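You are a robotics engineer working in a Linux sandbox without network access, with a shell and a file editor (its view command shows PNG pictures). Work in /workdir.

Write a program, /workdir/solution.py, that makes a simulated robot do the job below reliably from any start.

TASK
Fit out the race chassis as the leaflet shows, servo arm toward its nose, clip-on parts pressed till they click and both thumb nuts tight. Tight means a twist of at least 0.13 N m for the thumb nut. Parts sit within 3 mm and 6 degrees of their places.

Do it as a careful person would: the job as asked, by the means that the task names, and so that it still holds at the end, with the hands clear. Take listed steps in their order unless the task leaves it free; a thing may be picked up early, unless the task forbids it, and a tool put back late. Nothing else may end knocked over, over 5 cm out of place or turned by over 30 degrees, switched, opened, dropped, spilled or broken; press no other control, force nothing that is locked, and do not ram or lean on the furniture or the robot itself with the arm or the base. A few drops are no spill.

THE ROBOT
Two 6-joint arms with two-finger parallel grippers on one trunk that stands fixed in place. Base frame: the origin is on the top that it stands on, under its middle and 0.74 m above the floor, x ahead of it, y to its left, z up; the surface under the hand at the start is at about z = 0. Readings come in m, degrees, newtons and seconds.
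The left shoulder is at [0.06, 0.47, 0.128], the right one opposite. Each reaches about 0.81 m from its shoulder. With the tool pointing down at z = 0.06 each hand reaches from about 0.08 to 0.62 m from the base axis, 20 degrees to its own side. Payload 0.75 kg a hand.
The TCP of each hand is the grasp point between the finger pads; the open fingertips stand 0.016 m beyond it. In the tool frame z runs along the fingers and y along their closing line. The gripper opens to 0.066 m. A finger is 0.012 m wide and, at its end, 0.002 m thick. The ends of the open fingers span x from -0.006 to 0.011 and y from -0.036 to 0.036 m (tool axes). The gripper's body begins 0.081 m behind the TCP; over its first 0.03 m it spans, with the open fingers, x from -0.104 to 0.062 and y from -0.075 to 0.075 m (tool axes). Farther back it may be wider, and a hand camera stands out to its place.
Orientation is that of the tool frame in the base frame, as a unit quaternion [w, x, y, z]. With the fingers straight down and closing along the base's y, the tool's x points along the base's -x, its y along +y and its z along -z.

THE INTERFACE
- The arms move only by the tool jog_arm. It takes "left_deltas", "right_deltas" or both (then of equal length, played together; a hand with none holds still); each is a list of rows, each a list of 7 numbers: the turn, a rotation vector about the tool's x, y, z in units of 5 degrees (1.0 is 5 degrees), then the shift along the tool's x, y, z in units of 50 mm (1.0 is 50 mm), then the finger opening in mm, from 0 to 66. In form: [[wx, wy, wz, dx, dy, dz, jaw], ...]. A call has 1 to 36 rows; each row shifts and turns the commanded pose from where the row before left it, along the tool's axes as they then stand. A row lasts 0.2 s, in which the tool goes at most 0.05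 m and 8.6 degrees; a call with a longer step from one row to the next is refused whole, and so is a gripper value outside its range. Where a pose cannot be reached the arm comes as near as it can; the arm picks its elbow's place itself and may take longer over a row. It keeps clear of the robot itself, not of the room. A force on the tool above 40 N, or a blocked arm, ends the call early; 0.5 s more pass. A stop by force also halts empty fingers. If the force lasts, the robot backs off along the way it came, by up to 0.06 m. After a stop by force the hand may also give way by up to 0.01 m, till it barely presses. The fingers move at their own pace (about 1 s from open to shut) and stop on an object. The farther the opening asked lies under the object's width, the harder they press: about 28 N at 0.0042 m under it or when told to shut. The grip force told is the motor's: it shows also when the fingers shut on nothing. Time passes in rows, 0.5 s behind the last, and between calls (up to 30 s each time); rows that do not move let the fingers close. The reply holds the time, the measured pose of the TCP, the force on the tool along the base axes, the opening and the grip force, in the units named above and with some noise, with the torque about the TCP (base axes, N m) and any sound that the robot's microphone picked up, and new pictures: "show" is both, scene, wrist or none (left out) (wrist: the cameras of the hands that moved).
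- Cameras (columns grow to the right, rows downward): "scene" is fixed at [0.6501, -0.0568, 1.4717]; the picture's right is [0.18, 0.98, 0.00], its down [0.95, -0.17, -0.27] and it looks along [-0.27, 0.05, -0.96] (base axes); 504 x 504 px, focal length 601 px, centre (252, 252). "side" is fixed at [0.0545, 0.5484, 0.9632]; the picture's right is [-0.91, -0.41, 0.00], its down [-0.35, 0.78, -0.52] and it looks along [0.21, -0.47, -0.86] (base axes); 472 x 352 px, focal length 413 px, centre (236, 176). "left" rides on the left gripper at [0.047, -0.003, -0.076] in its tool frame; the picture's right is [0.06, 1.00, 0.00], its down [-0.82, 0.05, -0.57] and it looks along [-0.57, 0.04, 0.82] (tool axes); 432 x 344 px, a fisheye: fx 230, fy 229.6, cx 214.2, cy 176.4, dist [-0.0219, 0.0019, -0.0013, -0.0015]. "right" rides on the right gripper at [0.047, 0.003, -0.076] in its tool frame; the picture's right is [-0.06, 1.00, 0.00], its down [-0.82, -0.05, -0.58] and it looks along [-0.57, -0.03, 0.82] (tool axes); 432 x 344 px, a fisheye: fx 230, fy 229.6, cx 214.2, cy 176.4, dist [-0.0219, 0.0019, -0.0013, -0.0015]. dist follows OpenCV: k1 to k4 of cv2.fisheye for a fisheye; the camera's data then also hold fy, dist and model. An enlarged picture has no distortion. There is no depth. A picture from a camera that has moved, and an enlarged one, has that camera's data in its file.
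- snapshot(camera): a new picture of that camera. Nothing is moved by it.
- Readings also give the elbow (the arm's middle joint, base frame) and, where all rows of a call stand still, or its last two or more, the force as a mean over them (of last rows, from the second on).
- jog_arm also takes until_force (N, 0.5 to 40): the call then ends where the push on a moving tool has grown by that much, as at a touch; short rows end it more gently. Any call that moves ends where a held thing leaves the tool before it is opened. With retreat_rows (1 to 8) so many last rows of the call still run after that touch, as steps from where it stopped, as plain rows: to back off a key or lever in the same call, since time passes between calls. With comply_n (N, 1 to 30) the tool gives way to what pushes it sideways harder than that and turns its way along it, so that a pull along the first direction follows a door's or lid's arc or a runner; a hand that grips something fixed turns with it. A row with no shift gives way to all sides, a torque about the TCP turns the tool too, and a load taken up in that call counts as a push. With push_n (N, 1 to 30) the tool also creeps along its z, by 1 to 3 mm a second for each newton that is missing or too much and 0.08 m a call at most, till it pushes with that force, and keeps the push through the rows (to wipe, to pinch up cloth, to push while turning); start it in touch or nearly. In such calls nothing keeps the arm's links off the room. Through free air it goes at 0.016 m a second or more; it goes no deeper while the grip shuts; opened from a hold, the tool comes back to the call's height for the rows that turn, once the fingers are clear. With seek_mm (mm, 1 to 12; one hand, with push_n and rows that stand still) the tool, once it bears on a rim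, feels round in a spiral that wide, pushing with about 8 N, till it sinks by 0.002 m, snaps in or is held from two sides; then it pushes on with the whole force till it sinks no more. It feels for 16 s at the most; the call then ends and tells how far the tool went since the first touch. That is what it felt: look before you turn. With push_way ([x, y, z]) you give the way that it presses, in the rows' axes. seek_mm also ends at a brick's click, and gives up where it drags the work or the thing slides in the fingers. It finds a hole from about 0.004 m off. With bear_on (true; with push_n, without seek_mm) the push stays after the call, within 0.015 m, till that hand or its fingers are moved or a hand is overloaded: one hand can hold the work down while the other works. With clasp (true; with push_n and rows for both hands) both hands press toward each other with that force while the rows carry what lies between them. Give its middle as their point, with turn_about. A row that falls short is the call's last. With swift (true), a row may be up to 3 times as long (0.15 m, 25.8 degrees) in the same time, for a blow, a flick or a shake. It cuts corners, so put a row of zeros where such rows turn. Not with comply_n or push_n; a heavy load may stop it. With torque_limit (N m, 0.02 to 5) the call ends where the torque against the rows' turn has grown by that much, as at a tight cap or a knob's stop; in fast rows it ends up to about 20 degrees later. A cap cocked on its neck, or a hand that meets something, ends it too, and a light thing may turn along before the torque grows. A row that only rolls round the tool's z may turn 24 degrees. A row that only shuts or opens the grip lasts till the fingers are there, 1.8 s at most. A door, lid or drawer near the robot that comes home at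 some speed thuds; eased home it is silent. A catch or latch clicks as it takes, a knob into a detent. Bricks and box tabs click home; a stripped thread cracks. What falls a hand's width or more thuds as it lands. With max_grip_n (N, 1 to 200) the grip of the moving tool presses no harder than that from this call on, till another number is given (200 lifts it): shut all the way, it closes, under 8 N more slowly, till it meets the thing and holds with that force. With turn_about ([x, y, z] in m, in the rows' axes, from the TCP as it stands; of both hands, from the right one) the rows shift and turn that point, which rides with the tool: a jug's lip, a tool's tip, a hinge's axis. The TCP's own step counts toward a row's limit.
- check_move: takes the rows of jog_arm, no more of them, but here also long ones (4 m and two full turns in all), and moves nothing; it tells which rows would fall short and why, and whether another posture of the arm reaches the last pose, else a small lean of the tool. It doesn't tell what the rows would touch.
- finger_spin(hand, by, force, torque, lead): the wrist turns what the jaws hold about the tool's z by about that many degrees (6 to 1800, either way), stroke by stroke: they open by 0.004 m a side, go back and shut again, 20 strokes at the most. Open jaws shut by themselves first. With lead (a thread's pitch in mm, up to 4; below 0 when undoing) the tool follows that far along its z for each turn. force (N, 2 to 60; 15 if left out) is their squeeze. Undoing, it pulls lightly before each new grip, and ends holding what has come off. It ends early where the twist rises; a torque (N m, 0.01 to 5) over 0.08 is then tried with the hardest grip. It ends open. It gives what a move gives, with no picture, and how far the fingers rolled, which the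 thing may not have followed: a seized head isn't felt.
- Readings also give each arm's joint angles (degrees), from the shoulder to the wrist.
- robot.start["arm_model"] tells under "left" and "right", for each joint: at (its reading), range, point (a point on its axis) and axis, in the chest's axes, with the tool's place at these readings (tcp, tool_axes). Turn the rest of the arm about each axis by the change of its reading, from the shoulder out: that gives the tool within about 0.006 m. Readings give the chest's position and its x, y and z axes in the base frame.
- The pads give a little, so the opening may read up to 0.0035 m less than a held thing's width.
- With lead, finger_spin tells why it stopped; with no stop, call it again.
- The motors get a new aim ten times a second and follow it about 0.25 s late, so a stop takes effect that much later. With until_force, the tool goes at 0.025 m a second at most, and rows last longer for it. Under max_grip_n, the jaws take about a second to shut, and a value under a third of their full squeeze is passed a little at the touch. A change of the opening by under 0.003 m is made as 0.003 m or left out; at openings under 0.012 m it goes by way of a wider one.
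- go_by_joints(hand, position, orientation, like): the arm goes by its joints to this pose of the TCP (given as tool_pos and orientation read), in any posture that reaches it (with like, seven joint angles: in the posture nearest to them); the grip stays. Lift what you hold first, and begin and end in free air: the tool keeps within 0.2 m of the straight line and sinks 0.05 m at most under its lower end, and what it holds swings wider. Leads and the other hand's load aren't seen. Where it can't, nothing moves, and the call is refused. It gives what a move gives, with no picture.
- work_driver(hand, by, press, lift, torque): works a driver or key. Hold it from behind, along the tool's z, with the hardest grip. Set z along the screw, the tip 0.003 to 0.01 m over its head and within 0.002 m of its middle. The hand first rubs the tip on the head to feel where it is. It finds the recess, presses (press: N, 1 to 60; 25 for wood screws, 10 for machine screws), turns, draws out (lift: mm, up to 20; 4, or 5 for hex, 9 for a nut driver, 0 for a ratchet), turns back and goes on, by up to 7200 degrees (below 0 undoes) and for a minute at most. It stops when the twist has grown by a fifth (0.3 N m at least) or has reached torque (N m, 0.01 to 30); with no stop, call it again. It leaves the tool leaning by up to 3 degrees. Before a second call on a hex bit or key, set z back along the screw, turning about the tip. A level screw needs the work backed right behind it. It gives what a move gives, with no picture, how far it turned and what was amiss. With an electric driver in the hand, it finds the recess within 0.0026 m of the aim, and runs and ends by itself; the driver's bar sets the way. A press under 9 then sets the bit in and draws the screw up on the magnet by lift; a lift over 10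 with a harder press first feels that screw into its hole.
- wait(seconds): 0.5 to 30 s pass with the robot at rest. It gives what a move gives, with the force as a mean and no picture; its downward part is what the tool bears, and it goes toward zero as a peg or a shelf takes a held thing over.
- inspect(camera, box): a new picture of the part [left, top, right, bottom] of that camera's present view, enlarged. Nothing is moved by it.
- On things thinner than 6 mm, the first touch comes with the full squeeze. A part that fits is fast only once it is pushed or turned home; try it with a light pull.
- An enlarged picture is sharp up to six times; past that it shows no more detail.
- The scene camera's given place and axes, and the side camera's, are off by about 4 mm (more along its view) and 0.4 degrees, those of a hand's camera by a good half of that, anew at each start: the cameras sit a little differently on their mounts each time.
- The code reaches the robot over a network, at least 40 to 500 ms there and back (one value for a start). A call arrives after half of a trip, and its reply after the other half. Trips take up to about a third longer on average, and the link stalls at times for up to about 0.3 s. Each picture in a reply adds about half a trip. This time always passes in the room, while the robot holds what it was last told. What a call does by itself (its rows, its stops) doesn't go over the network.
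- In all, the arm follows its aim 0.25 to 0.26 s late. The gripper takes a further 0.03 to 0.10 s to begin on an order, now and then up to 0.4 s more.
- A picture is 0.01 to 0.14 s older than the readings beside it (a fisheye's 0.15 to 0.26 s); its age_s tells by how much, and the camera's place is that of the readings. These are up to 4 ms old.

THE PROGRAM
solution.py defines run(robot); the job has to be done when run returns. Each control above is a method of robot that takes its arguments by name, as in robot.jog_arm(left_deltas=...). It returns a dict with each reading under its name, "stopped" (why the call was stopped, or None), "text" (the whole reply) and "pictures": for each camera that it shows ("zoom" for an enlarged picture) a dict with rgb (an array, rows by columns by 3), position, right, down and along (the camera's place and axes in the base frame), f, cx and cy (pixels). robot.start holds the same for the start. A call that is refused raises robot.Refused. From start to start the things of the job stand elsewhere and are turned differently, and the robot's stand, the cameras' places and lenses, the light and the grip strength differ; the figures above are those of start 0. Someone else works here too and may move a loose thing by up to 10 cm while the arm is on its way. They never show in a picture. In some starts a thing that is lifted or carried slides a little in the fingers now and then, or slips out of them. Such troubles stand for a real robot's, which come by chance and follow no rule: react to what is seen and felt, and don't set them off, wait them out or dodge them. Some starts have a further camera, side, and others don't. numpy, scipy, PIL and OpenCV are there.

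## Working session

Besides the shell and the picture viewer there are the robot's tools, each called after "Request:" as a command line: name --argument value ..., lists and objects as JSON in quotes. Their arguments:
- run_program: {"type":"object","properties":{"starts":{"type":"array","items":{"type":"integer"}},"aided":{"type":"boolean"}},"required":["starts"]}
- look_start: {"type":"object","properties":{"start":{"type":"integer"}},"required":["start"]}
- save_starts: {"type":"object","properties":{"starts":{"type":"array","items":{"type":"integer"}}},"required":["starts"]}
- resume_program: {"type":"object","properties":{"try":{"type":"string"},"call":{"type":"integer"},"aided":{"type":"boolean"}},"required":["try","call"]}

Start 0 reads:
clock: 0.0
left_tool_pos: [0.2665, 0.115, 0.2889]
left_orientation: [-0.003, 0.001, 1.0, 0.005]
left_contact_force: [-0.3, 0.0, 0.4]
left_ft_torque: [0.02, 0.0, -0.02]
left_gripper_width: 0.0661
left_grip_force: 0.2
left_joint angles: [59.8, 12.8, 0.0, 61.5, 0.0, 106.4, 59.7]
left_elbow: [0.1228, 0.3619, 0.407]
right_tool_pos: [0.3446, -0.0823, 0.2517]
right_orientation: [-0.004, -0.001, 1.0, -0.006]
right_contact_force: [-0.8, -1.8, -0.6]
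right_ft_torque: [0.04, -0.07, -0.01]
right_gripper_width: 0.0661
right_grip_force: 0.1
right_joint angles: [53.7, 29.0, 0.0, 43.5, 0.0, 108.3, 53.6]
right_elbow: [0.1769, -0.3108, 0.3609]
chest position: [-0.0001, -0.0001, 0.1281]
chest axes: [[1.0, 0.0, 0.0], [0.0, 1.0, 0.0], [0.0, 0.0, 1.0]]
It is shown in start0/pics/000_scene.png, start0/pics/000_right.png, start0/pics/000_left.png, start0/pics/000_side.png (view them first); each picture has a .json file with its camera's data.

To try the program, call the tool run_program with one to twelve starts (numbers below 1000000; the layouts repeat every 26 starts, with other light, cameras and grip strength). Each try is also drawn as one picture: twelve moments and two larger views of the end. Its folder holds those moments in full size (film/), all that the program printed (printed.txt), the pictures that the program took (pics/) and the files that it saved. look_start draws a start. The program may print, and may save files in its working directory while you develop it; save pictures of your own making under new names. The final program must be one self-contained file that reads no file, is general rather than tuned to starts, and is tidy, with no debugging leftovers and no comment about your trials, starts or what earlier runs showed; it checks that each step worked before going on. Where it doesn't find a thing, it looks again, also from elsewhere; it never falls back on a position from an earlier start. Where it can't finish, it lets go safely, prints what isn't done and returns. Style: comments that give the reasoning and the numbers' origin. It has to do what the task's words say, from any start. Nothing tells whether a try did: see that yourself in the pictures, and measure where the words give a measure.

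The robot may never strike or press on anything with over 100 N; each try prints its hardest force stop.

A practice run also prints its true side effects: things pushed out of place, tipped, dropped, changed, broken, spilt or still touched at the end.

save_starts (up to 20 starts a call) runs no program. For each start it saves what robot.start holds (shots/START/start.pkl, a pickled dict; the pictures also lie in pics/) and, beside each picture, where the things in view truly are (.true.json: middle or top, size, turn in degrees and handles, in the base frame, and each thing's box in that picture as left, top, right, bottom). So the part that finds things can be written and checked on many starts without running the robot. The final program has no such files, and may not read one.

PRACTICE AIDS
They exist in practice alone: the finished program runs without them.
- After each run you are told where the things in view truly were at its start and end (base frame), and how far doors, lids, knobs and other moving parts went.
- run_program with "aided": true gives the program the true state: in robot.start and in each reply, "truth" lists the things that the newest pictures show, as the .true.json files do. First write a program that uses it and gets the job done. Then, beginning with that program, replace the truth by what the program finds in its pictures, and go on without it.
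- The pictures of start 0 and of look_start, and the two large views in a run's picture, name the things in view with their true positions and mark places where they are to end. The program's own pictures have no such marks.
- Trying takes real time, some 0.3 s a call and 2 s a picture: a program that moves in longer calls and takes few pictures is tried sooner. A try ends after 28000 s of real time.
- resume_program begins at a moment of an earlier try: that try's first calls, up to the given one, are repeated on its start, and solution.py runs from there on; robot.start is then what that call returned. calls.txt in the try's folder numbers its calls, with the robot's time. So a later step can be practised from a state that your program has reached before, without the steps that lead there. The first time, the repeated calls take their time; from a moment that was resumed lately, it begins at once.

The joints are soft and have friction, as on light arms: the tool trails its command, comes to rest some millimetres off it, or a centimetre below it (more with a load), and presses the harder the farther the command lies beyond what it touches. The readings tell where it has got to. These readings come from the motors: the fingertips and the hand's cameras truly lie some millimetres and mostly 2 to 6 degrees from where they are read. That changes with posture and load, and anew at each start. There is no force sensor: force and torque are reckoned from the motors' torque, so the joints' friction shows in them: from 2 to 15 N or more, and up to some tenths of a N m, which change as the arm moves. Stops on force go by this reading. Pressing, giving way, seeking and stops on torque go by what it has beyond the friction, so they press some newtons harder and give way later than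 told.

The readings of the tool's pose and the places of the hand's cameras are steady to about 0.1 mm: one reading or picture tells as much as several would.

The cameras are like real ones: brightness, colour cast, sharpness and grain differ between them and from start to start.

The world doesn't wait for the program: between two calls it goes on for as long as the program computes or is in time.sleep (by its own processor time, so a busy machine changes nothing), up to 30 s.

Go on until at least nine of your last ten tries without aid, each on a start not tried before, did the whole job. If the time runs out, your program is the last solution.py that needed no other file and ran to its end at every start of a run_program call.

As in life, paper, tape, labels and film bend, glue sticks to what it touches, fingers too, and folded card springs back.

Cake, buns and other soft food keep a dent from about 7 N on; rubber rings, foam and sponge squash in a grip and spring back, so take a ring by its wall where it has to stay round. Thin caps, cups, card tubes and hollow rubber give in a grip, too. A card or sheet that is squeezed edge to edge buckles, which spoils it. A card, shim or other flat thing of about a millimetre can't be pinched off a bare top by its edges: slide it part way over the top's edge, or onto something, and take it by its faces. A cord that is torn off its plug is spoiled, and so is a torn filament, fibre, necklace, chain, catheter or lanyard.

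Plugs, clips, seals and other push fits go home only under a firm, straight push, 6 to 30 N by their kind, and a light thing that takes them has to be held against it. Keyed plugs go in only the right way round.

```bash
cd /workdir; ls -laR . | head -50; nproc; free -g; python3 -c "import cv2, numpy, scipy; print(cv2.__version__, numpy.__version__, scipy.__version__)"
```

```text
.:
total 16
drwxr-xr-x  4 agent agent 4096 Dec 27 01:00 .
drwxr-xr-x 22 root  root  4096 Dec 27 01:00 ..
drwxr-xr-x  2 agent agent 4096 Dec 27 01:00 pics
drwxr-xr-x  3 agent agent 4096 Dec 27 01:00 start0

./pics:
total 8
drwxr-xr-x 2 agent agent 4096 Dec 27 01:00 .
drwxr-xr-x 4 agent agent 4096 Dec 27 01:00 ..

./start0:
total 12
drwxr-xr-x 3 agent agent 4096 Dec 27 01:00 .
drwxr-xr-x 4 agent agent 4096 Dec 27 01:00 ..
drwxr-xr-x 2 agent agent 4096 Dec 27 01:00 pics

./start0/pics:
total 1260
drwxr-xr-x 2 agent agent   4096 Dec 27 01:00 .
drwxr-xr-x 3 agent agent   4096 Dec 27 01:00 ..
-rw-r--r-- 1 agent agent    273 Jan  1  1970 000_left.json
-rw-r--r-- 1 agent agent 267104 Jan  1  1970 000_left.png
-rw-r--r-- 1 agent agent    279 Jan  1  1970 000_right.json
-rw-r--r-- 1 agent agent 235255 Jan  1  1970 000_right.png
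-rw-r--r-- 1 agent agent    197 Jan  1  1970 000_scene.json
-rw-r--r-- 1 agent agent 462240 Jan  1  1970 000_scene.png
-rw-r--r-- 1 agent agent    198 Jan  1  1970 000_side.json
-rw-r--r-- 1 agent agent 291994 Jan  1  1970 000_side.png
2
               total        used        free      shared  buff/cache   available
Mem:               3           0           3           0           0           3
Swap:              0           0           0
4.12.0 2.3.5 1.16.1
```

View /workdir/start0/pics/000_scene.png

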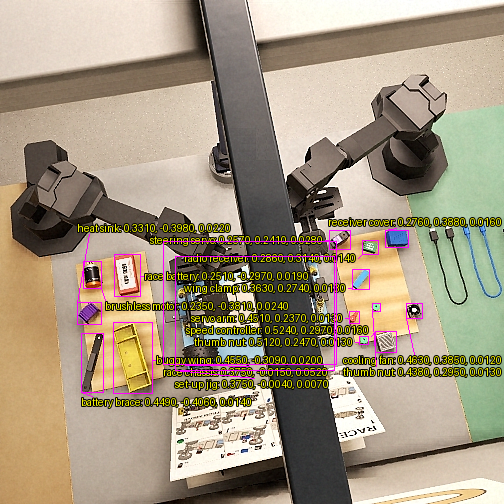

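View /workdir/start0/pics/000_right.png

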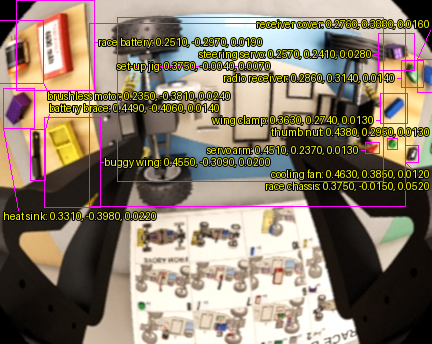

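View /workdir/start0/pics/000_left.png

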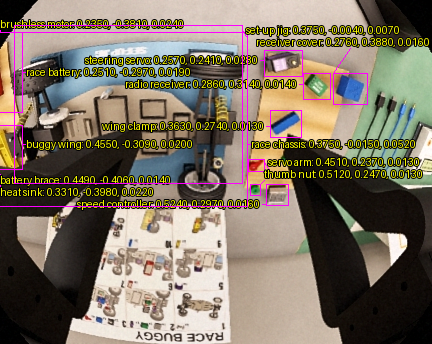

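View /workdir/start0/pics/000_side.png

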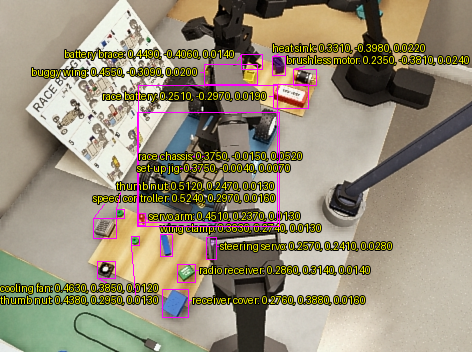

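Request:
save_starts --starts '[0,1,2,3,4,5,6,7,8,9,10,11,12,13,14,15,16,17,18,19]'

```text
shots/0: start.pkl, pics/000_scene.true.json, pics/000_right.true.json, pics/000_left.true.json, pics/000_side.true.json
shots/1: start.pkl, pics/000_scene.true.json, pics/000_right.true.json, pics/000_left.true.json, pics/000_side.true.json
shots/2: start.pkl, pics/000_scene.true.json, pics/000_right.true.json, pics/000_left.true.json, pics/000_side.true.json
shots/3: start.pkl, pics/000_scene.true.json, pics/000_right.true.json, pics/000_left.true.json, pics/000_side.true.json
shots/4: start.pkl, pics/000_scene.true.json, pics/000_right.true.json, pics/000_left.true.json, pics/000_side.true.json
shots/5: start.pkl, pics/000_scene.true.json, pics/000_right.true.json, pics/000_left.true.json, pics/000_side.true.json
shots/6: start.pkl, pics/000_scene.true.json, pics/000_right.true.json, pics/000_left.true.json, pics/000_side.true.json
shots/7: start.pkl, pics/000_scene.true.json, pics/000_right.true.json, pics/000_left.true.json, pics/000_side.true.json
shots/8: start.pkl, pics/000_scene.true.json, pics/000_right.true.json, pics/000_left.true.json, pics/000_side.true.json
shots/9: start.pkl, pics/000_scene.true.json, pics/000_right.true.json, pics/000_left.true.json, pics/000_side.true.json
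shots/10: start.pkl, pics/000_scene.true.json, pics/000_right.true.json, pics/000_left.true.json, pics/000_side.true.json
shots/11: start.pkl, pics/000_scene.true.json, pics/000_right.true.json, pics/000_left.true.json, pics/000_side.true.json
shots/12: start.pkl, pics/000_scene.true.json, pics/000_right.true.json, pics/000_left.true.json, pics/000_side.true.json
shots/13: start.pkl, pics/000_scene.true.json, pics/000_right.true.json, pics/000_left.true.json, pics/000_side.true.json
shots/14: start.pkl, pics/000_scene.true.json, pics/000_right.true.json, pics/000_left.true.json, pics/000_side.true.json
shots/15: start.pkl, pics/000_scene.true.json, pics/000_right.true.json, pics/000_left.true.json, pics/000_side.true.json
shots/16: start.pkl, pics/000_scene.true.json, pics/000_right.true.json, pics/000_left.true.json, pics/000_side.true.json
shots/17: start.pkl, pics/000_scene.true.json, pics/000_right.true.json, pics/000_left.true.json, pics/000_side.true.json
shots/18: start.pkl, pics/000_scene.true.json, pics/000_right.true.json, pics/000_left.true.json, pics/000_side.true.json
shots/19: start.pkl, pics/000_scene.true.json, pics/000_right.true.json, pics/000_left.true.json, pics/000_side.true.json
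```

```bash
cd /workdir; cat start0/pics/*.json; ls -R shots | head -40; pip list 2>/dev/null
```

```text
{"position": [0.2203, 0.1117, 0.3645], "right": [-0.0576, 0.9983, 0.0099], "down": [0.8196, 0.0416, 0.5714], "along": [0.57, 0.041, -0.8206], "f": 230.0, "cx": 214.2, "cy": 176.4, "fy": 229.6, "dist": [-0.0219, 0.0019, -0.0013, -0.0015], "model": "fisheye", "age_s": 0.194}{"position": [0.2987, -0.0787, 0.3275], "right": [0.0584, 0.9982, -0.0135], "down": [0.8212, -0.0403, 0.5693], "along": [0.5677, -0.0442, -0.8221], "f": 230.0, "cx": 214.2, "cy": 176.4, "fy": 229.6, "dist": [-0.0219, 0.0019, -0.0013, -0.0015], "model": "fisheye", "age_s": 0.158}{"position": [0.6501, -0.0568, 1.4717], "right": [0.1804, 0.9836, 0.0], "down": [0.9462, -0.1735, -0.2731], "along": [-0.2686, 0.0493, -0.962], "f": 601.2, "cx": 252.0, "cy": 252.0, "age_s": 0.039}{"position": [0.0545, 0.5484, 0.9632], "right": [-0.9126, -0.4088, 0.0], "down": [-0.3498, 0.7809, -0.5175], "along": [0.2115, -0.4722, -0.8557], "f": 412.9, "cx": 236.0, "cy": 176.0, "age_s": 0.03}shots:
0
1
10
11
12
13
14
15
16
17
18
19
2
3
4
5
6
7
8
9

shots/0:
pics
start.pkl

shots/0/pics:
000_left.json
000_left.png
000_left.true.json
000_right.json
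000_right.png
000_right.true.json
000_scene.json
000_scene.png
000_scene.true.json
000_side.json
000_side.png
000_side.true.json
```

Request:
save_starts --starts '[20,21,22,23,24,25,26,27,52]'

```text
shots/20: start.pkl, pics/000_scene.true.json, pics/000_right.true.json, pics/000_left.true.json, pics/000_side.true.json
shots/21: start.pkl, pics/000_scene.true.json, pics/000_right.true.json, pics/000_left.true.json, pics/000_side.true.json
shots/22: start.pkl, pics/000_scene.true.json, pics/000_right.true.json, pics/000_left.true.json, pics/000_side.true.json
shots/23: start.pkl, pics/000_scene.true.json, pics/000_right.true.json, pics/000_left.true.json, pics/000_side.true.json
shots/24: start.pkl, pics/000_scene.true.json, pics/000_right.true.json, pics/000_left.true.json, pics/000_side.true.json
shots/25: start.pkl, pics/000_scene.true.json, pics/000_right.true.json, pics/000_left.true.json, pics/000_side.true.json
shots/26: start.pkl, pics/000_scene.true.json, pics/000_right.true.json, pics/000_left.true.json, pics/000_side.true.json
shots/27: start.pkl, pics/000_scene.true.json, pics/000_right.true.json, pics/000_left.true.json, pics/000_side.true.json
shots/52: start.pkl, pics/000_scene.true.json, pics/000_right.true.json, pics/000_left.true.json, pics/000_side.true.json
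```

```bash
cd /workdir; cat shots/0/pics/000_scene.true.json; echo; python3 -c "
import pickle
d=pickle.load(open('shots/0/start.pkl','rb'))
for k,v in d.items():
    if k=='pictures':
        for c,p in v.items(): print(c,{a:(b if a!='rgb' else b.shape) for a,b in p.items()})
    else: print(k,':',v)
"; python3 -m pip list 2>/dev/null; python3 --version; which gcc g++ cc
```

```text
{"time_s": 0.0, "things": [{"name": "steering servo", "centre": [0.257, 0.241, 0.028], "size": [0.02, 0.054, 0.044], "yaw": 24.0, "tilt": 0, "foot_top_z": [0.006, 0.05], "box": [329, 230, 350, 249]}, {"name": "radio receiver", "centre": [0.286, 0.314, 0.014], "size": [0.034, 0.024, 0.016], "yaw": -117.0, "tilt": 0, "foot_top_z": [0.006, 0.022], "box": [362, 240, 378, 254]}, {"name": "speed controller", "centre": [0.524, 0.297, 0.016], "size": [0.04, 0.037, 0.022], "yaw": -174.0, "tilt": 13, "foot_top_z": [0.0, 0.031], "box": [375, 331, 396, 352]}, {"name": "brushless motor", "centre": [0.235, -0.381, 0.024], "size": [0.036, 0.065, 0.036], "yaw": -89.0, "tilt": 3, "foot_top_z": [0.005, 0.043], "box": [83, 261, 101, 288]}, {"name": "race battery", "centre": [0.251, -0.297, 0.019], "size": [0.047, 0.096, 0.025], "yaw": -89.0, "tilt": 0, "foot_top_z": [0.006, 0.031], "box": [114, 254, 140, 296]}, {"name": "battery brace", "centre": [0.449, -0.406, 0.014], "size": [0.018, 0.14, 0.015], "yaw": 69.0, "tilt": 0, "foot_top_z": [0.006, 0.021], "box": [81, 333, 103, 392]}, {"name": "buggy wing", "centre": [0.455, -0.309, 0.02], "size": [0.056, 0.154, 0.028], "yaw": 98.0, "tilt": 0, "foot_top_z": [0.006, 0.034], "box": [113, 322, 152, 393]}, {"name": "servo arm", "centre": [0.451, 0.237, 0.013], "size": [0.032, 0.016, 0.013], "yaw": -45.0, "tilt": 0, "foot_top_z": [0.006, 0.019], "box": [349, 311, 359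, 323]}, {"name": "receiver cover", "centre": [0.276, 0.388, 0.016], "size": [0.048, 0.038, 0.021], "yaw": 85.0, "tilt": 12, "foot_top_z": [0.0, 0.032], "box": [385, 230, 408, 247]}, {"name": "cooling fan", "centre": [0.463, 0.385, 0.012], "size": [0.03, 0.03, 0.011], "yaw": 95.0, "tilt": 0, "foot_top_z": [0.006, 0.017], "box": [406, 303, 422, 318]}, {"name": "heat sink", "centre": [0.331, -0.398, 0.022], "size": [0.044, 0.028, 0.032], "yaw": 128.0, "tilt": 0, "foot_top_z": [0.006, 0.038], "box": [77, 302, 101, 324]}, {"name": "thumb nut", "centre": [0.512, 0.247, 0.013], "size": [0.019, 0.019, 0.013], "yaw": -73.0, "tilt": 0, "foot_top_z": [0.006, 0.019], "box": [359, 336, 368, 344]}, {"name": "thumb nut", "centre": [0.438, 0.295, 0.013], "size": [0.019, 0.019, 0.013], "yaw": -30.0, "tilt": 0, "foot_top_z": [0.006, 0.019], "box": [372, 303, 380, 311]}, {"name": "wing clamp", "centre": [0.363, 0.274, 0.013], "size": [0.016, 0.052, 0.014], "yaw": -139.0, "tilt": 0, "foot_top_z": [0.006, 0.02], "box": [352, 269, 369, 289]}, {"name": "race chassis", "centre": [0.375, -0.015, 0.052], "size": [0.394, 0.246, 0.094], "yaw": -90.0, "tilt": 0, "foot_top_z": [0.005, 0.099], "box": [163, 241, 336, 364]}, {"name": "set-up jig", "centre": [0.375, -0.004, 0.007], "size": [0.36, 0.264, 0.014], "yaw": -90.0, "tilt": 0, "foot_top_z": [0.0, 0.014], "box": [175, 256, 334, 370]}]}
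stopped : None
text : clock: 0.0
left_tool_pos: [0.2665, 0.115, 0.2889]
left_orientation: [-0.003, 0.001, 1.0, 0.005]
left_contact_force: [-0.3, 0.0, 0.4]
left_ft_torque: [0.02, 0.0, -0.02]
left_gripper_width: 0.0661
left_grip_force: 0.2
left_joint angles: [59.8, 12.8, 0.0, 61.5, 0.0, 106.4, 59.7]
left_elbow: [0.1228, 0.3619, 0.407]
right_tool_pos: [0.3446, -0.0823, 0.2517]
right_orientation: [-0.004, -0.001, 1.0, -0.006]
right_contact_force: [-0.8, -1.8, -0.6]
right_ft_torque: [0.04, -0.07, -0.01]
right_gripper_width: 0.0661
right_grip_force: 0.1
right_joint angles: [53.7, 29.0, 0.0, 43.5, 0.0, 108.3, 53.6]
right_elbow: [0.1769, -0.3108, 0.3609]
chest position: [-0.0001, -0.0001, 0.1281]
chest axes: [[1.0, 0.0, 0.0], [0.0, 1.0, 0.0], [0.0, 0.0, 1.0]]
clock : 0.0
left_tool_pos : [0.2665, 0.115, 0.2889]
left_orientation : [-0.003, 0.001, 1.0, 0.005]
left_contact_force : [-0.3, 0.0, 0.4]
left_ft_torque : [0.02, 0.0, -0.02]
left_gripper_width : 0.0661
left_grip_force : 0.2
left_joint angles : [59.8, 12.8, 0.0, 61.5, 0.0, 106.4, 59.7]
left_elbow : [0.1228, 0.3619, 0.407]
right_tool_pos : [0.3446, -0.0823, 0.2517]
right_orientation : [-0.004, -0.001, 1.0, -0.006]
right_contact_force : [-0.8, -1.8, -0.6]
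right_ft_torque : [0.04, -0.07, -0.01]
right_gripper_width : 0.0661
right_grip_force : 0.1
right_joint angles : [53.7, 29.0, 0.0, 43.5, 0.0, 108.3, 53.6]
right_elbow : [0.1769, -0.3108, 0.3609]
chest position : [-0.0001, -0.0001, 0.1281]
chest axes : [[1.0, 0.0, 0.0], [0.0, 1.0, 0.0], [0.0, 0.0, 1.0]]
scene {'position': array([ 0.6501, -0.0568,  1.4717]), 'right': array([0.1804, 0.9836, 0.    ]), 'down': array([ 0.9462, -0.1735, -0.2731]), 'along': array([-0.2686,  0.0493, -0.962 ]), 'f': 601.2, 'cx': 252.0, 'cy': 252.0, 'age_s': 0.039, 'rgb': (504, 504, 3)}
right {'position': array([ 0.2987, -0.0787,  0.3275]), 'right': array([ 0.0584,  0.9982, -0.0135]), 'down': array([ 0.8212, -0.0403,  0.5693]), 'along': array([ 0.5677, -0.0442, -0.8221]), 'f': 230.0, 'cx': 214.2, 'cy': 176.4, 'fy': 229.6, 'dist': array([-0.0219,  0.0019, -0.0013, -0.0015]), 'model': 'fisheye', 'age_s': 0.158, 'rgb': (344, 432, 3)}
left {'position': array([0.2203, 0.1117, 0.3645]), 'right': array([-0.0576,  0.9983,  0.0099]), 'down': array([0.8196, 0.0416, 0.5714]), 'along': array([ 0.57  ,  0.041 , -0.8206]), 'f': 230.0, 'cx': 214.2, 'cy': 176.4, 'fy': 229.6, 'dist': array([-0.0219,  0.0019, -0.0013, -0.0015]), 'model': 'fisheye', 'age_s': 0.194, 'rgb': (344, 432, 3)}
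side {'position': array([0.0545, 0.5484, 0.9632]), 'right': array([-0.9126, -0.4088,  0.    ]), 'down': array([-0.3498,  0.7809, -0.5175]), 'along': array([ 0.2115, -0.4722, -0.8557]), 'f': 412.9, 'cx': 236.0, 'cy': 176.0, 'age_s': 0.03, 'rgb': (352, 472, 3)}
arm_model : {'left': {'at': [59.83, 12.79, 0.0, 61.51, 0.01, 106.43, 59.7], 'range': [[-175.0, 175.0], [-104.0, 70.0], [0.0, 0.0], [2.0, 178.0], [-175.0, 175.0], [-105.0, 126.0], [-175.0, 175.0]], 'point': [[0.06, 0.47, -0.048], [0.06, 0.47, 0.0], [0.06, 0.47, 0.0], [0.1226, 0.3624, 0.2794], [0.2193, 0.1959, 0.3335], [0.2677, 0.1127, 0.3606], [0.267, 0.1138, 0.2558]], 'axis': [[0.0, 0.0, -1.0], [0.8645, 0.5026, 0.0], [0.0, 0.0, 0.0], [0.8645, 0.5026, 0.0], [-0.4838, 0.8323, -0.2705], [0.8646, 0.5025, -0.0001], [0.0065, -0.0111, 0.9999]], 'slides': [False, False, False, False, False, False, False], 'tcp': [0.2665, 0.1149, 0.1608], 'tool_axes': [[-1.0, 0.0015, 0.0058], [0.0016, 0.9999, 0.0111], [-0.0057, 0.0111, -0.9999]]}, 'right': {'at': [53.72, 29.05, 0.0, 43.51, 0.03, 108.29, 53.55], 'range': [[-175.0, 175.0], [-104.0, 70.0], [0.0, 0.0], [2.0, 178.0], [-175.0, 175.0], [-105.0, 126.0], [-175.0, 175.0]], 'point': [[0.06, -0.47, -0.048], [0.06, -0.47, 0.0], [0.06, -0.47, 0.0], [0.177, -0.3106, 0.2334], [0.2899, -0.1568, 0.2933], [0.3463, -0.0799, 0.3233], [0.3454, -0.0811, 0.2186]], 'axis': [[0.0, 0.0, 1.0], [-0.8062, 0.5917, 0.0], [0.0, 0.0, 0.0], [-0.8062, 0.5917, 0.0], [0.5645, 0.7691, 0.2997], [-0.8063, 0.5916, 0.0004], [-0.0092, -0.0117, -0.9999]], 'slides': [False, False, False, False, False, False, False], 'tcp': [0.3446, -0.0822, 0.1236], 'tool_axes': [[-1.0, -0.0023, 0.0084], [-0.0024, 0.9999, -0.0117], [-0.0084, -0.0117, -0.9999]]}}
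Python 3.13.15which: no gcc in (/usr/local/sbin:/usr/local/bin:/usr/sbin:/usr/bin:/sbin:/bin)
which: no g++ in (/usr/local/sbin:/usr/local/bin:/usr/sbin:/usr/bin:/sbin:/bin)
which: no cc in (/usr/local/sbin:/usr/local/bin:/usr/sbin:/usr/bin:/sbin:/bin)
```

```bash
cd /workdir; python3 - <<'E'
import pickle, numpy as np, cv2, json
import sys, pkgutil
print([m.name for m in pkgutil.iter_modules() if 'site-packages' in str(m.module_finder)])
for s in list(range(28))+[52]:
    t={}
    for c in ['scene','left','right','side']:
        try:
            for th in json.load(open(f'shots/{s}/pics/000_{c}.true.json'))['things']:
                t[(th['name'],tuple(th['centre']))]=th
        except FileNotFoundError: print('no',c)
    print(s, len(t), ' | '.join(f"{th['name'][:14]} {th['centre'][0]:.3f},{th['centre'][1]:.3f} {th['yaw']:.0f}" for th in t.values()))
ims=[]
for s in range(12):
    d=pickle.load(open(f'shots/{s}/start.pkl','rb'))
    ims.append(d['scene']['rgb'] if 'scene' in d else d['pictures']['scene']['rgb'])
print([i.shape for i in ims])
ims=[cv2.resize(i,(504,504)) for i in ims]
m=np.vstack([np.hstack(ims[i*4:i*4+4]) for i in range(3)])
cv2.imwrite('pics/m.png',m[...,::-1])
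E
```

```text
['OpenGL', 'PIL', 'absl', 'etils', 'fsspec', 'glfw', 'importlib_resources', 'mujoco', 'numpy', 'scipy', 'typing_extensions', 'zipp']
0 16 steering servo 0.257,0.241 24 | radio receiver 0.286,0.314 -117 | speed controll 0.524,0.297 -174 | brushless moto 0.235,-0.381 -89 | race battery 0.251,-0.297 -89 | battery brace 0.449,-0.406 69 | buggy wing 0.455,-0.309 98 | servo arm 0.451,0.237 -45 | receiver cover 0.276,0.388 85 | cooling fan 0.463,0.385 95 | heat sink 0.331,-0.398 128 | thumb nut 0.512,0.247 -73 | thumb nut 0.438,0.295 -30 | wing clamp 0.363,0.274 -139 | race chassis 0.375,-0.015 -90 | set-up jig 0.375,-0.004 -90
1 16 steering servo 0.234,0.149 -90 | radio receiver 0.423,0.197 147 | speed controll 0.388,0.136 63 | brushless moto 0.247,-0.488 -98 | race battery 0.232,-0.395 -28 | battery brace 0.455,-0.508 -98 | buggy wing 0.433,-0.430 -98 | servo arm 0.306,0.170 108 | receiver cover 0.248,0.282 85 | cooling fan 0.305,0.261 77 | heat sink 0.308,-0.399 -112 | thumb nut 0.485,0.132 -94 | thumb nut 0.349,0.271 179 | wing clamp 0.436,0.280 131 | race chassis 0.325,-0.115 -90 | radio parts bo 0.339,0.192 -90
2 16 steering servo 0.231,0.255 -95 | radio receiver 0.231,0.213 -167 | speed controll 0.383,0.245 162 | brushless moto 0.212,-0.372 -89 | race battery 0.246,-0.269 -92 | battery brace 0.352,-0.402 -163 | buggy wing 0.387,-0.287 -89 | servo arm 0.486,0.255 -90 | receiver cover 0.299,0.384 -129 | cooling fan 0.366,0.322 -95 | heat sink 0.413,-0.413 -107 | thumb nut 0.418,0.315 12 | thumb nut 0.327,0.247 90 | wing clamp 0.468,0.334 -148 | race chassis 0.325,-0.015 -90 | set-up jig 0.325,-0.004 -90
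3 16 steering servo 0.273,0.127 -48 | radio receiver 0.272,0.250 -136 | speed controll 0.468,0.161 -176 | brushless moto 0.236,-0.491 -83 | race battery 0.303,-0.388 -90 | battery brace 0.496,-0.510 145 | buggy wing 0.461,-0.388 -90 | servo arm 0.329,0.135 -131 | receiver cover 0.341,0.287 -149 | cooling fan 0.388,0.219 -65 | heat sink 0.410,-0.517 -112 | thumb nut 0.500,0.110 -61 | thumb nut 0.531,0.161 -132 | wing clamp 0.510,0.248 0 | race chassis 0.375,-0.115 -90 | set-up jig 0.375,-0.104 -90
4 16 steering servo 0.235,0.271 -174 | radio receiver 0.205,0.348 35 | speed controll 0.351,0.284 154 | brushless moto 0.235,-0.371 -90 | race battery 0.213,-0.273 -180 | battery brace 0.443,-0.362 -90 | buggy wing 0.411,-0.288 -90 | servo arm 0.413,0.255 -78 | receiver cover 0.274,0.360 -137 | cooling fan 0.365,0.372 -44 | heat sink 0.478,-0.418 -128 | thumb nut 0.469,0.266 -167 | thumb nut 0.425,0.316 -85 | wing clamp 0.427,0.368 -85 | race chassis 0.325,-0.015 -90 | set-up jig 0.325,-0.004 -90
5 16 steering servo 0.283,0.318 -123 | radio receiver 0.263,0.414 95 | speed controll 0.388,0.308 54 | brushless moto 0.279,-0.323 94 | race battery 0.243,-0.218 108 | battery brace 0.429,-0.367 -172 | buggy wing 0.578,-0.283 146 | servo arm 0.278,0.251 -14 | receiver cover 0.332,0.375 -92 | cooling fan 0.402,0.374 -92 | heat sink 0.409,-0.253 -14 | thumb nut 0.523,0.291 90 | thumb nut 0.471,0.340 -92 | wing clamp 0.479,0.391 -92 | race chassis 0.375,0.035 -90 | set-up jig 0.375,0.046 -90
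6 16 steering servo 0.213,0.210 -100 | radio receiver 0.445,0.199 -175 | speed controll 0.365,0.322 157 | brushless moto 0.316,-0.476 157 | race battery 0.215,-0.367 114 | battery brace 0.521,-0.450 -84 | buggy wing 0.411,-0.388 -90 | servo arm 0.295,0.209 128 | receiver cover 0.207,0.279 -95 | cooling fan 0.326,0.255 -81 | heat sink 0.482,-0.511 -149 | thumb nut 0.346,0.197 -90 | thumb nut 0.356,0.141 -119 | wing clamp 0.431,0.272 -100 | race chassis 0.325,-0.115 -90 | set-up jig 0.325,-0.104 -90
7 16 steering servo 0.251,0.304 52 | radio receiver 0.321,0.214 175 | speed controll 0.397,0.232 -100 | brushless moto 0.235,-0.371 -90 | race battery 0.253,-0.288 -90 | battery brace 0.381,-0.428 86 | buggy wing 0.411,-0.288 -90 | servo arm 0.321,0.270 12 | receiver cover 0.224,0.382 -102 | cooling fan 0.376,0.341 -85 | heat sink 0.468,-0.364 61 | thumb nut 0.277,0.377 -22 | thumb nut 0.359,0.288 86 | wing clamp 0.343,0.379 83 | race chassis 0.325,-0.015 -90 | set-up jig 0.325,-0.004 -90
8 16 steering servo 0.297,0.199 -167 | radio receiver 0.285,0.262 0 | speed controll 0.267,0.327 175 | brushless moto 0.244,-0.627 -97 | race battery 0.487,-0.341 -107 | battery brace 0.353,-0.317 76 | buggy wing 0.522,-0.466 92 | servo arm 0.487,0.195 66 | receiver cover 0.423,0.240 -117 | cooling fan 0.342,0.298 161 | heat sink 0.401,-0.469 -138 | thumb nut 0.525,0.332 -37 | thumb nut 0.493,0.299 -2 | wing clamp 0.341,0.201 -157 | race chassis 0.375,-0.065 -90 | radio parts bo 0.384,0.264 -88
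9 16 steering servo 0.248,0.340 60 | radio receiver 0.312,0.176 -117 | speed controll 0.443,0.203 -170 | brushless moto 0.241,-0.384 78 | race battery 0.303,-0.338 -90 | battery brace 0.525,-0.432 60 | buggy wing 0.461,-0.338 -90 | servo arm 0.342,0.274 56 | receiver cover 0.342,0.329 -4 | cooling fan 0.405,0.288 -88 | heat sink 0.382,-0.468 58 | thumb nut 0.527,0.221 -93 | thumb nut 0.350,0.228 84 | wing clamp 0.480,0.311 -88 | race chassis 0.375,-0.065 -90 | set-up jig 0.375,-0.054 -90
10 16 steering servo 0.226,0.339 -100 | radio receiver 0.215,0.389 119 | speed controll 0.354,0.299 31 | brushless moto 0.205,-0.322 -92 | race battery 0.218,-0.232 83 | battery brace 0.369,-0.361 166 | buggy wing 0.384,-0.244 -92 | servo arm 0.296,0.331 -100 | receiver cover 0.296,0.433 163 | cooling fan 0.366,0.394 -100 | heat sink 0.459,-0.388 177 | thumb nut 0.450,0.286 -155 | thumb nut 0.483,0.385 -90 | wing clamp 0.421,0.407 125 | race chassis 0.325,0.035 -90 | set-up jig 0.325,0.046 -90
11 16 steering servo 0.265,0.273 -32 | radio receiver 0.430,0.413 -20 | speed controll 0.407,0.314 -6 | brushless moto 0.282,-0.329 -89 | race battery 0.299,-0.245 -89 | battery brace 0.480,-0.372 63 | buggy wing 0.460,-0.245 90 | servo arm 0.255,0.376 37 | receiver cover 0.333,0.431 23 | cooling fan 0.470,0.300 -23 | heat sink 0.375,-0.328 -89 | thumb nut 0.573,0.311 125 | thumb nut 0.437,0.372 0 | wing clamp 0.538,0.397 138 | race chassis 0.375,0.035 -90 | radio parts bo 0.387,0.346 -90
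12 16 steering servo 0.289,0.275 113 | radio receiver 0.298,0.225 -89 | speed controll 0.458,0.140 -15 | brushless moto 0.248,-0.633 -83 | race battery 0.350,-0.506 -58 | battery brace 0.573,-0.519 -26 | buggy wing 0.352,-0.395 -72 | servo arm 0.378,0.158 -89 | receiver cover 0.296,0.127 84 | cooling fan 0.369,0.235 55 | heat sink 0.482,-0.455 177 | thumb nut 0.525,0.175 -137 | thumb nut 0.366,0.109 93 | wing clamp 0.450,0.241 -134 | race chassis 0.375,-0.115 -90 | set-up jig 0.375,-0.104 -90
13 16 steering servo 0.211,0.361 -94 | radio receiver 0.441,0.469 -84 | speed controll 0.417,0.372 -63 | brushless moto 0.234,-0.271 -90 | race battery 0.196,-0.190 -75 | battery brace 0.430,-0.304 35 | buggy wing 0.411,-0.188 -90 | servo arm 0.251,0.407 -6 | receiver cover 0.269,0.457 24 | cooling fan 0.481,0.315 53 | heat sink 0.312,-0.317 152 | thumb nut 0.204,0.481 102 | thumb nut 0.253,0.315 -132 | wing clamp 0.378,0.453 88 | radio parts bo 0.317,0.398 -94 | race chassis 0.325,0.085 -90
14 16 steering servo 0.439,0.367 141 | radio receiver 0.217,0.364 -87 | speed controll 0.464,0.274 -48 | brushless moto 0.264,-0.341 -93 | race battery 0.235,-0.249 36 | battery brace 0.495,-0.372 174 | buggy wing 0.450,-0.256 87 | servo arm 0.269,0.263 -56 | receiver cover 0.283,0.370 -87 | cooling fan 0.368,0.432 -159 | heat sink 0.355,-0.318 163 | thumb nut 0.219,0.424 52 | thumb nut 0.318,0.279 18 | wing clamp 0.437,0.448 84 | race chassis 0.325,0.035 -90 | set-up jig 0.325,0.046 -90
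15 16 steering servo 0.233,0.320 -82 | radio receiver 0.324,0.429 -159 | speed controll 0.383,0.317 -13 | brushless moto 0.235,-0.321 -90 | race battery 0.207,-0.222 -106 | battery brace 0.301,-0.307 -177 | buggy wing 0.411,-0.238 -90 | servo arm 0.403,0.380 161 | receiver cover 0.300,0.371 -88 | cooling fan 0.463,0.308 13 | heat sink 0.429,-0.373 -61 | thumb nut 0.231,0.384 -10 | thumb nut 0.435,0.257 -179 | wing clamp 0.461,0.387 -60 | race chassis 0.325,0.035 -90 | set-up jig 0.325,0.046 -90
16 16 steering servo 0.216,0.231 61 | radio receiver 0.219,0.310 61 | speed controll 0.359,0.225 92 | brushless moto 0.284,-0.404 -42 | race battery 0.241,-0.284 -92 | battery brace 0.429,-0.363 -92 | buggy wing 0.396,-0.270 -89 | servo arm 0.421,0.229 37 | receiver cover 0.272,0.336 -87 | cooling fan 0.215,0.360 -83 | heat sink 0.392,-0.421 -146 | thumb nut 0.330,0.375 -36 | thumb nut 0.477,0.212 -178 | wing clamp 0.445,0.296 67 | race chassis 0.325,-0.015 -90 | set-up jig 0.325,-0.004 -90
17 16 steering servo 0.223,0.299 -89 | radio receiver 0.210,0.345 -86 | speed controll 0.364,0.321 -46 | brushless moto 0.299,-0.340 -8 | race battery 0.196,-0.256 -79 | battery brace 0.515,-0.359 151 | buggy wing 0.380,-0.262 -91 | servo arm 0.446,0.265 -92 | receiver cover 0.268,0.428 1 | cooling fan 0.304,0.330 -124 | heat sink 0.365,-0.350 -83 | thumb nut 0.332,0.432 -90 | thumb nut 0.480,0.328 6 | wing clamp 0.456,0.377 -123 | race chassis 0.325,0.035 -90 | set-up jig 0.325,0.046 -90
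18 16 steering servo 0.209,0.362 81 | radio receiver 0.209,0.317 -86 | speed controll 0.336,0.262 -178 | brushless moto 0.188,-0.375 -90 | race battery 0.202,-0.310 -101 | battery brace 0.449,-0.360 83 | buggy wing 0.365,-0.292 -90 | servo arm 0.285,0.266 -151 | receiver cover 0.288,0.378 101 | cooling fan 0.359,0.371 -161 | heat sink 0.261,-0.422 -123 | thumb nut 0.461,0.235 97 | thumb nut 0.436,0.320 -119 | wing clamp 0.220,0.265 52 | race chassis 0.325,-0.015 -90 | set-up jig 0.325,-0.004 -90
19 16 steering servo 0.423,0.245 163 | radio receiver 0.299,0.212 -49 | speed controll 0.210,0.388 -165 | brushless moto 0.217,-0.365 -90 | race battery 0.236,-0.281 -90 | battery brace 0.509,-0.390 51 | buggy wing 0.394,-0.281 -90 | servo arm 0.294,0.280 -136 | receiver cover 0.298,0.367 -62 | cooling fan 0.361,0.330 -90 | heat sink 0.324,-0.403 68 | thumb nut 0.469,0.300 39 | thumb nut 0.364,0.384 74 | wing clamp 0.476,0.359 -118 | race chassis 0.325,-0.015 -90 | set-up jig 0.325,-0.004 -90
20 16 steering servo 0.270,0.365 -79 | radio receiver 0.266,0.430 -11 | speed controll 0.353,0.378 -55 | brushless moto 0.276,-0.303 -84 | race battery 0.278,-0.218 -144 | battery brace 0.466,-0.314 113 | buggy wing 0.477,-0.223 106 | servo arm 0.490,0.487 -9 | receiver cover 0.351,0.455 63 | cooling fan 0.451,0.381 -107 | heat sink 0.350,-0.319 -35 | thumb nut 0.530,0.335 157 | thumb nut 0.399,0.483 -62 | wing clamp 0.436,0.424 -84 | race chassis 0.375,0.085 -90 | radio parts bo 0.363,0.428 -79
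21 16 steering servo 0.282,0.301 -90 | radio receiver 0.274,0.373 -90 | speed controll 0.462,0.289 91 | brushless moto 0.360,-0.396 -57 | race battery 0.261,-0.248 -92 | battery brace 0.526,-0.371 -95 | buggy wing 0.419,-0.254 -92 | servo arm 0.480,0.391 32 | receiver cover 0.340,0.377 -90 | cooling fan 0.426,0.347 179 | heat sink 0.393,-0.354 113 | thumb nut 0.334,0.433 -15 | thumb nut 0.277,0.432 56 | wing clamp 0.422,0.435 -93 | race chassis 0.375,0.035 -90 | set-up jig 0.375,0.046 -90
22 16 steering servo 0.265,0.178 -14 | radio receiver 0.261,0.279 104 | speed controll 0.445,0.157 -180 | brushless moto 0.240,-0.493 -87 | race battery 0.405,-0.505 -3 | battery brace 0.528,-0.503 75 | buggy wing 0.412,-0.402 -87 | servo arm 0.338,0.128 106 | receiver cover 0.345,0.217 54 | cooling fan 0.463,0.275 -36 | heat sink 0.332,-0.490 -87 | thumb nut 0.520,0.115 148 | thumb nut 0.501,0.192 -165 | wing clamp 0.528,0.250 -133 | race chassis 0.375,-0.115 -90 | set-up jig 0.375,-0.104 -90
23 16 steering servo 0.274,0.242 30 | radio receiver 0.302,0.331 -106 | speed controll 0.431,0.209 -117 | brushless moto 0.271,-0.435 -86 | race battery 0.284,-0.351 -86 | battery brace 0.506,-0.455 -29 | buggy wing 0.442,-0.340 -86 | servo arm 0.336,0.234 -94 | receiver cover 0.367,0.315 -106 | cooling fan 0.473,0.258 -19 | heat sink 0.416,-0.426 96 | thumb nut 0.524,0.178 88 | thumb nut 0.408,0.332 99 | wing clamp 0.527,0.255 176 | race chassis 0.375,-0.065 -90 | radio parts bo 0.402,0.271 -106
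24 16 steering servo 0.296,0.261 89 | radio receiver 0.306,0.326 -108 | speed controll 0.425,0.244 -91 | brushless moto 0.285,-0.371 -90 | race battery 0.256,-0.291 110 | battery brace 0.413,-0.400 -162 | buggy wing 0.461,-0.288 -90 | servo arm 0.361,0.246 -91 | receiver cover 0.364,0.299 11 | cooling fan 0.513,0.237 19 | heat sink 0.520,-0.410 4 | thumb nut 0.464,0.303 -100 | thumb nut 0.440,0.378 179 | wing clamp 0.498,0.337 -91 | race chassis 0.375,-0.015 -90 | set-up jig 0.375,-0.004 -90
25 16 steering servo 0.334,0.384 -174 | radio receiver 0.213,0.376 -148 | speed controll 0.216,0.221 -12 | brushless moto 0.249,-0.380 -91 | race battery 0.232,-0.273 110 | battery brace 0.523,-0.373 75 | buggy wing 0.382,-0.279 97 | servo arm 0.271,0.275 -99 | receiver cover 0.402,0.225 -100 | cooling fan 0.459,0.305 -175 | heat sink 0.341,-0.382 -91 | thumb nut 0.451,0.226 -69 | thumb nut 0.341,0.207 -116 | wing clamp 0.401,0.378 133 | race chassis 0.325,-0.015 -90 | set-up jig 0.325,-0.004 -90
26 16 steering servo 0.256,0.241 24 | radio receiver 0.285,0.315 -117 | speed controll 0.524,0.297 -174 | brushless moto 0.235,-0.381 -88 | race battery 0.251,-0.297 -88 | battery brace 0.449,-0.406 69 | buggy wing 0.455,-0.309 99 | servo arm 0.451,0.238 -45 | receiver cover 0.275,0.388 85 | cooling fan 0.462,0.385 95 | heat sink 0.331,-0.398 128 | thumb nut 0.511,0.247 -73 | thumb nut 0.438,0.295 -30 | wing clamp 0.363,0.274 -139 | race chassis 0.375,-0.015 -90 | radio parts bo 0.382,0.305 -89
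27 16 steering servo 0.234,0.149 -90 | radio receiver 0.423,0.197 147 | speed controll 0.388,0.136 63 | brushless moto 0.247,-0.488 -98 | race battery 0.232,-0.395 -28 | battery brace 0.455,-0.508 -98 | buggy wing 0.433,-0.430 -98 | servo arm 0.306,0.170 108 | receiver cover 0.248,0.282 85 | cooling fan 0.305,0.261 77 | heat sink 0.307,-0.399 -112 | thumb nut 0.485,0.132 -94 | thumb nut 0.349,0.271 179 | wing clamp 0.436,0.280 131 | race chassis 0.325,-0.115 -90 | radio parts bo 0.339,0.192 -90
52 16 steering servo 0.257,0.241 24 | radio receiver 0.286,0.314 -117 | speed controll 0.524,0.297 -174 | brushless moto 0.235,-0.381 -89 | race battery 0.251,-0.297 -89 | battery brace 0.449,-0.406 69 | buggy wing 0.455,-0.309 98 | servo arm 0.451,0.237 -45 | receiver cover 0.276,0.388 85 | cooling fan 0.463,0.385 95 | heat sink 0.331,-0.398 128 | thumb nut 0.512,0.247 -73 | thumb nut 0.438,0.295 -30 | wing clamp 0.363,0.274 -139 | race chassis 0.375,-0.015 -90 | set-up jig 0.375,-0.004 -90
[(504, 504, 3), (504, 504, 3), (504, 504, 3), (504, 504, 3), (504, 504, 3), (504, 504, 3), (504, 504, 3), (504, 504, 3), (504, 504, 3), (504, 504, 3), (504, 504, 3), (504, 504, 3)]
```

View /workdir/pics/m.png

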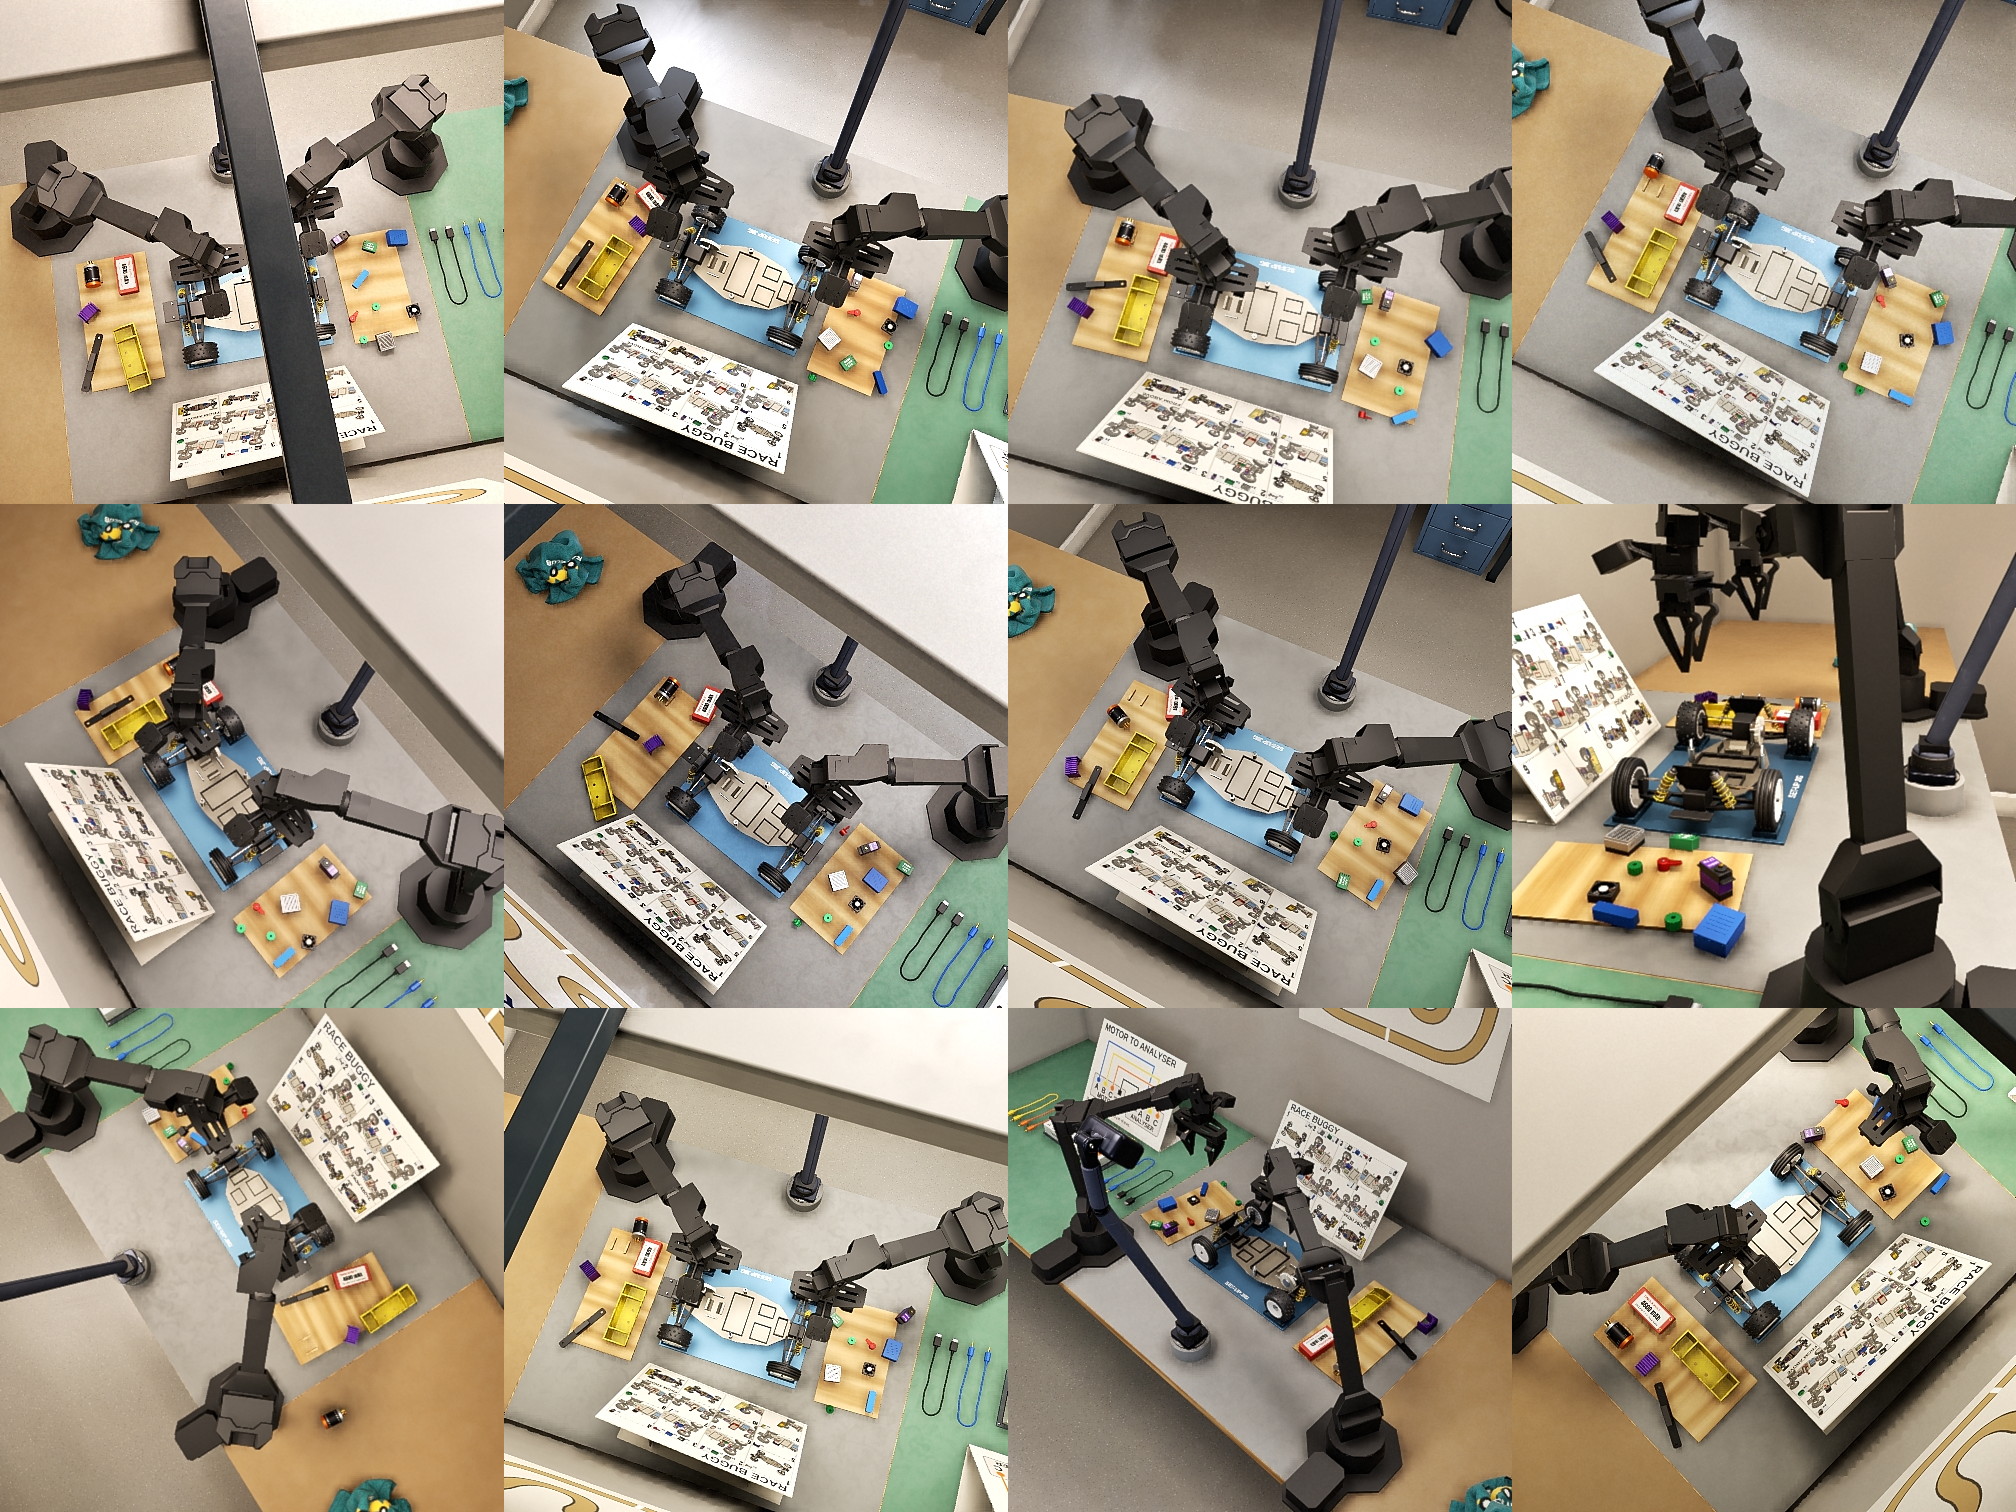

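```bash
cd /workdir; cat > solution.py <<'E'
import numpy as np, pickle
from scipy.spatial.transform import Rotation as Rot
def R_of(q): return Rot.from_quat([q[1],q[2],q[3],q[0]]).as_matrix()
def down(yaw, pitch=0):
    R0=np.array([[-1.,0,0],[0,1,0],[0,0,-1]])
    return Rot.from_euler('z',yaw,degrees=True).as_matrix()@Rot.from_euler('y',-pitch,degrees=True).as_matrix()@R0
def rows(p0,R0,p1,R1,jaw,step=0.03):
    rv=Rot.from_matrix(R0.T@R1).as_rotvec()
    n=int(max(1,np.ceil(np.linalg.norm(p1-p0)/step),np.ceil(np.degrees(np.linalg.norm(rv))/8)))
    out=[];R=R0
    for i in range(n):
        d=R.T@(p1-p0)/n
        out.append(list(np.degrees(rv/n)/5)+list(d/0.05)+[jaw]); R=R@Rot.from_rotvec(rv/n).as_matrix()
    return out
def run(robot):
    s=robot.start
    print([k for k in s])
    print([a for a in dir(robot) if not a.startswith('_')])
    print(s.get('truth'))
    def go(h,p,R):
        nonlocal s
        r=rows(np.array(s[h+'_tool_pos']),R_of(s[h+'_orientation']),np.array(p),R,66)
        s=robot.jog_arm(**{h+'_deltas':r})
        print(h,p,s['text'])
    go('right',[0.3,-0.35,0.25],down(0))
    go('left',[0.38,0.0,0.30],down(0,70))
    r=robot.snapshot(camera='left'); print(r['text'], {k:(v if k!='rgb' else v.shape) for k,v in r['pictures']['left'].items()})
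    for box in ([60,60,216,200],[216,60,372,200],[60,180,216,320],[216,180,372,320],[100,100,330,300]):
        r=robot.inspect(camera='left',box=box); print(r['text'], {k:(v if k!='rgb' else v.shape) for k,v in r['pictures']['zoom'].items()})
    r=robot.snapshot(camera='scene')
E
```

```text
(no output)
```

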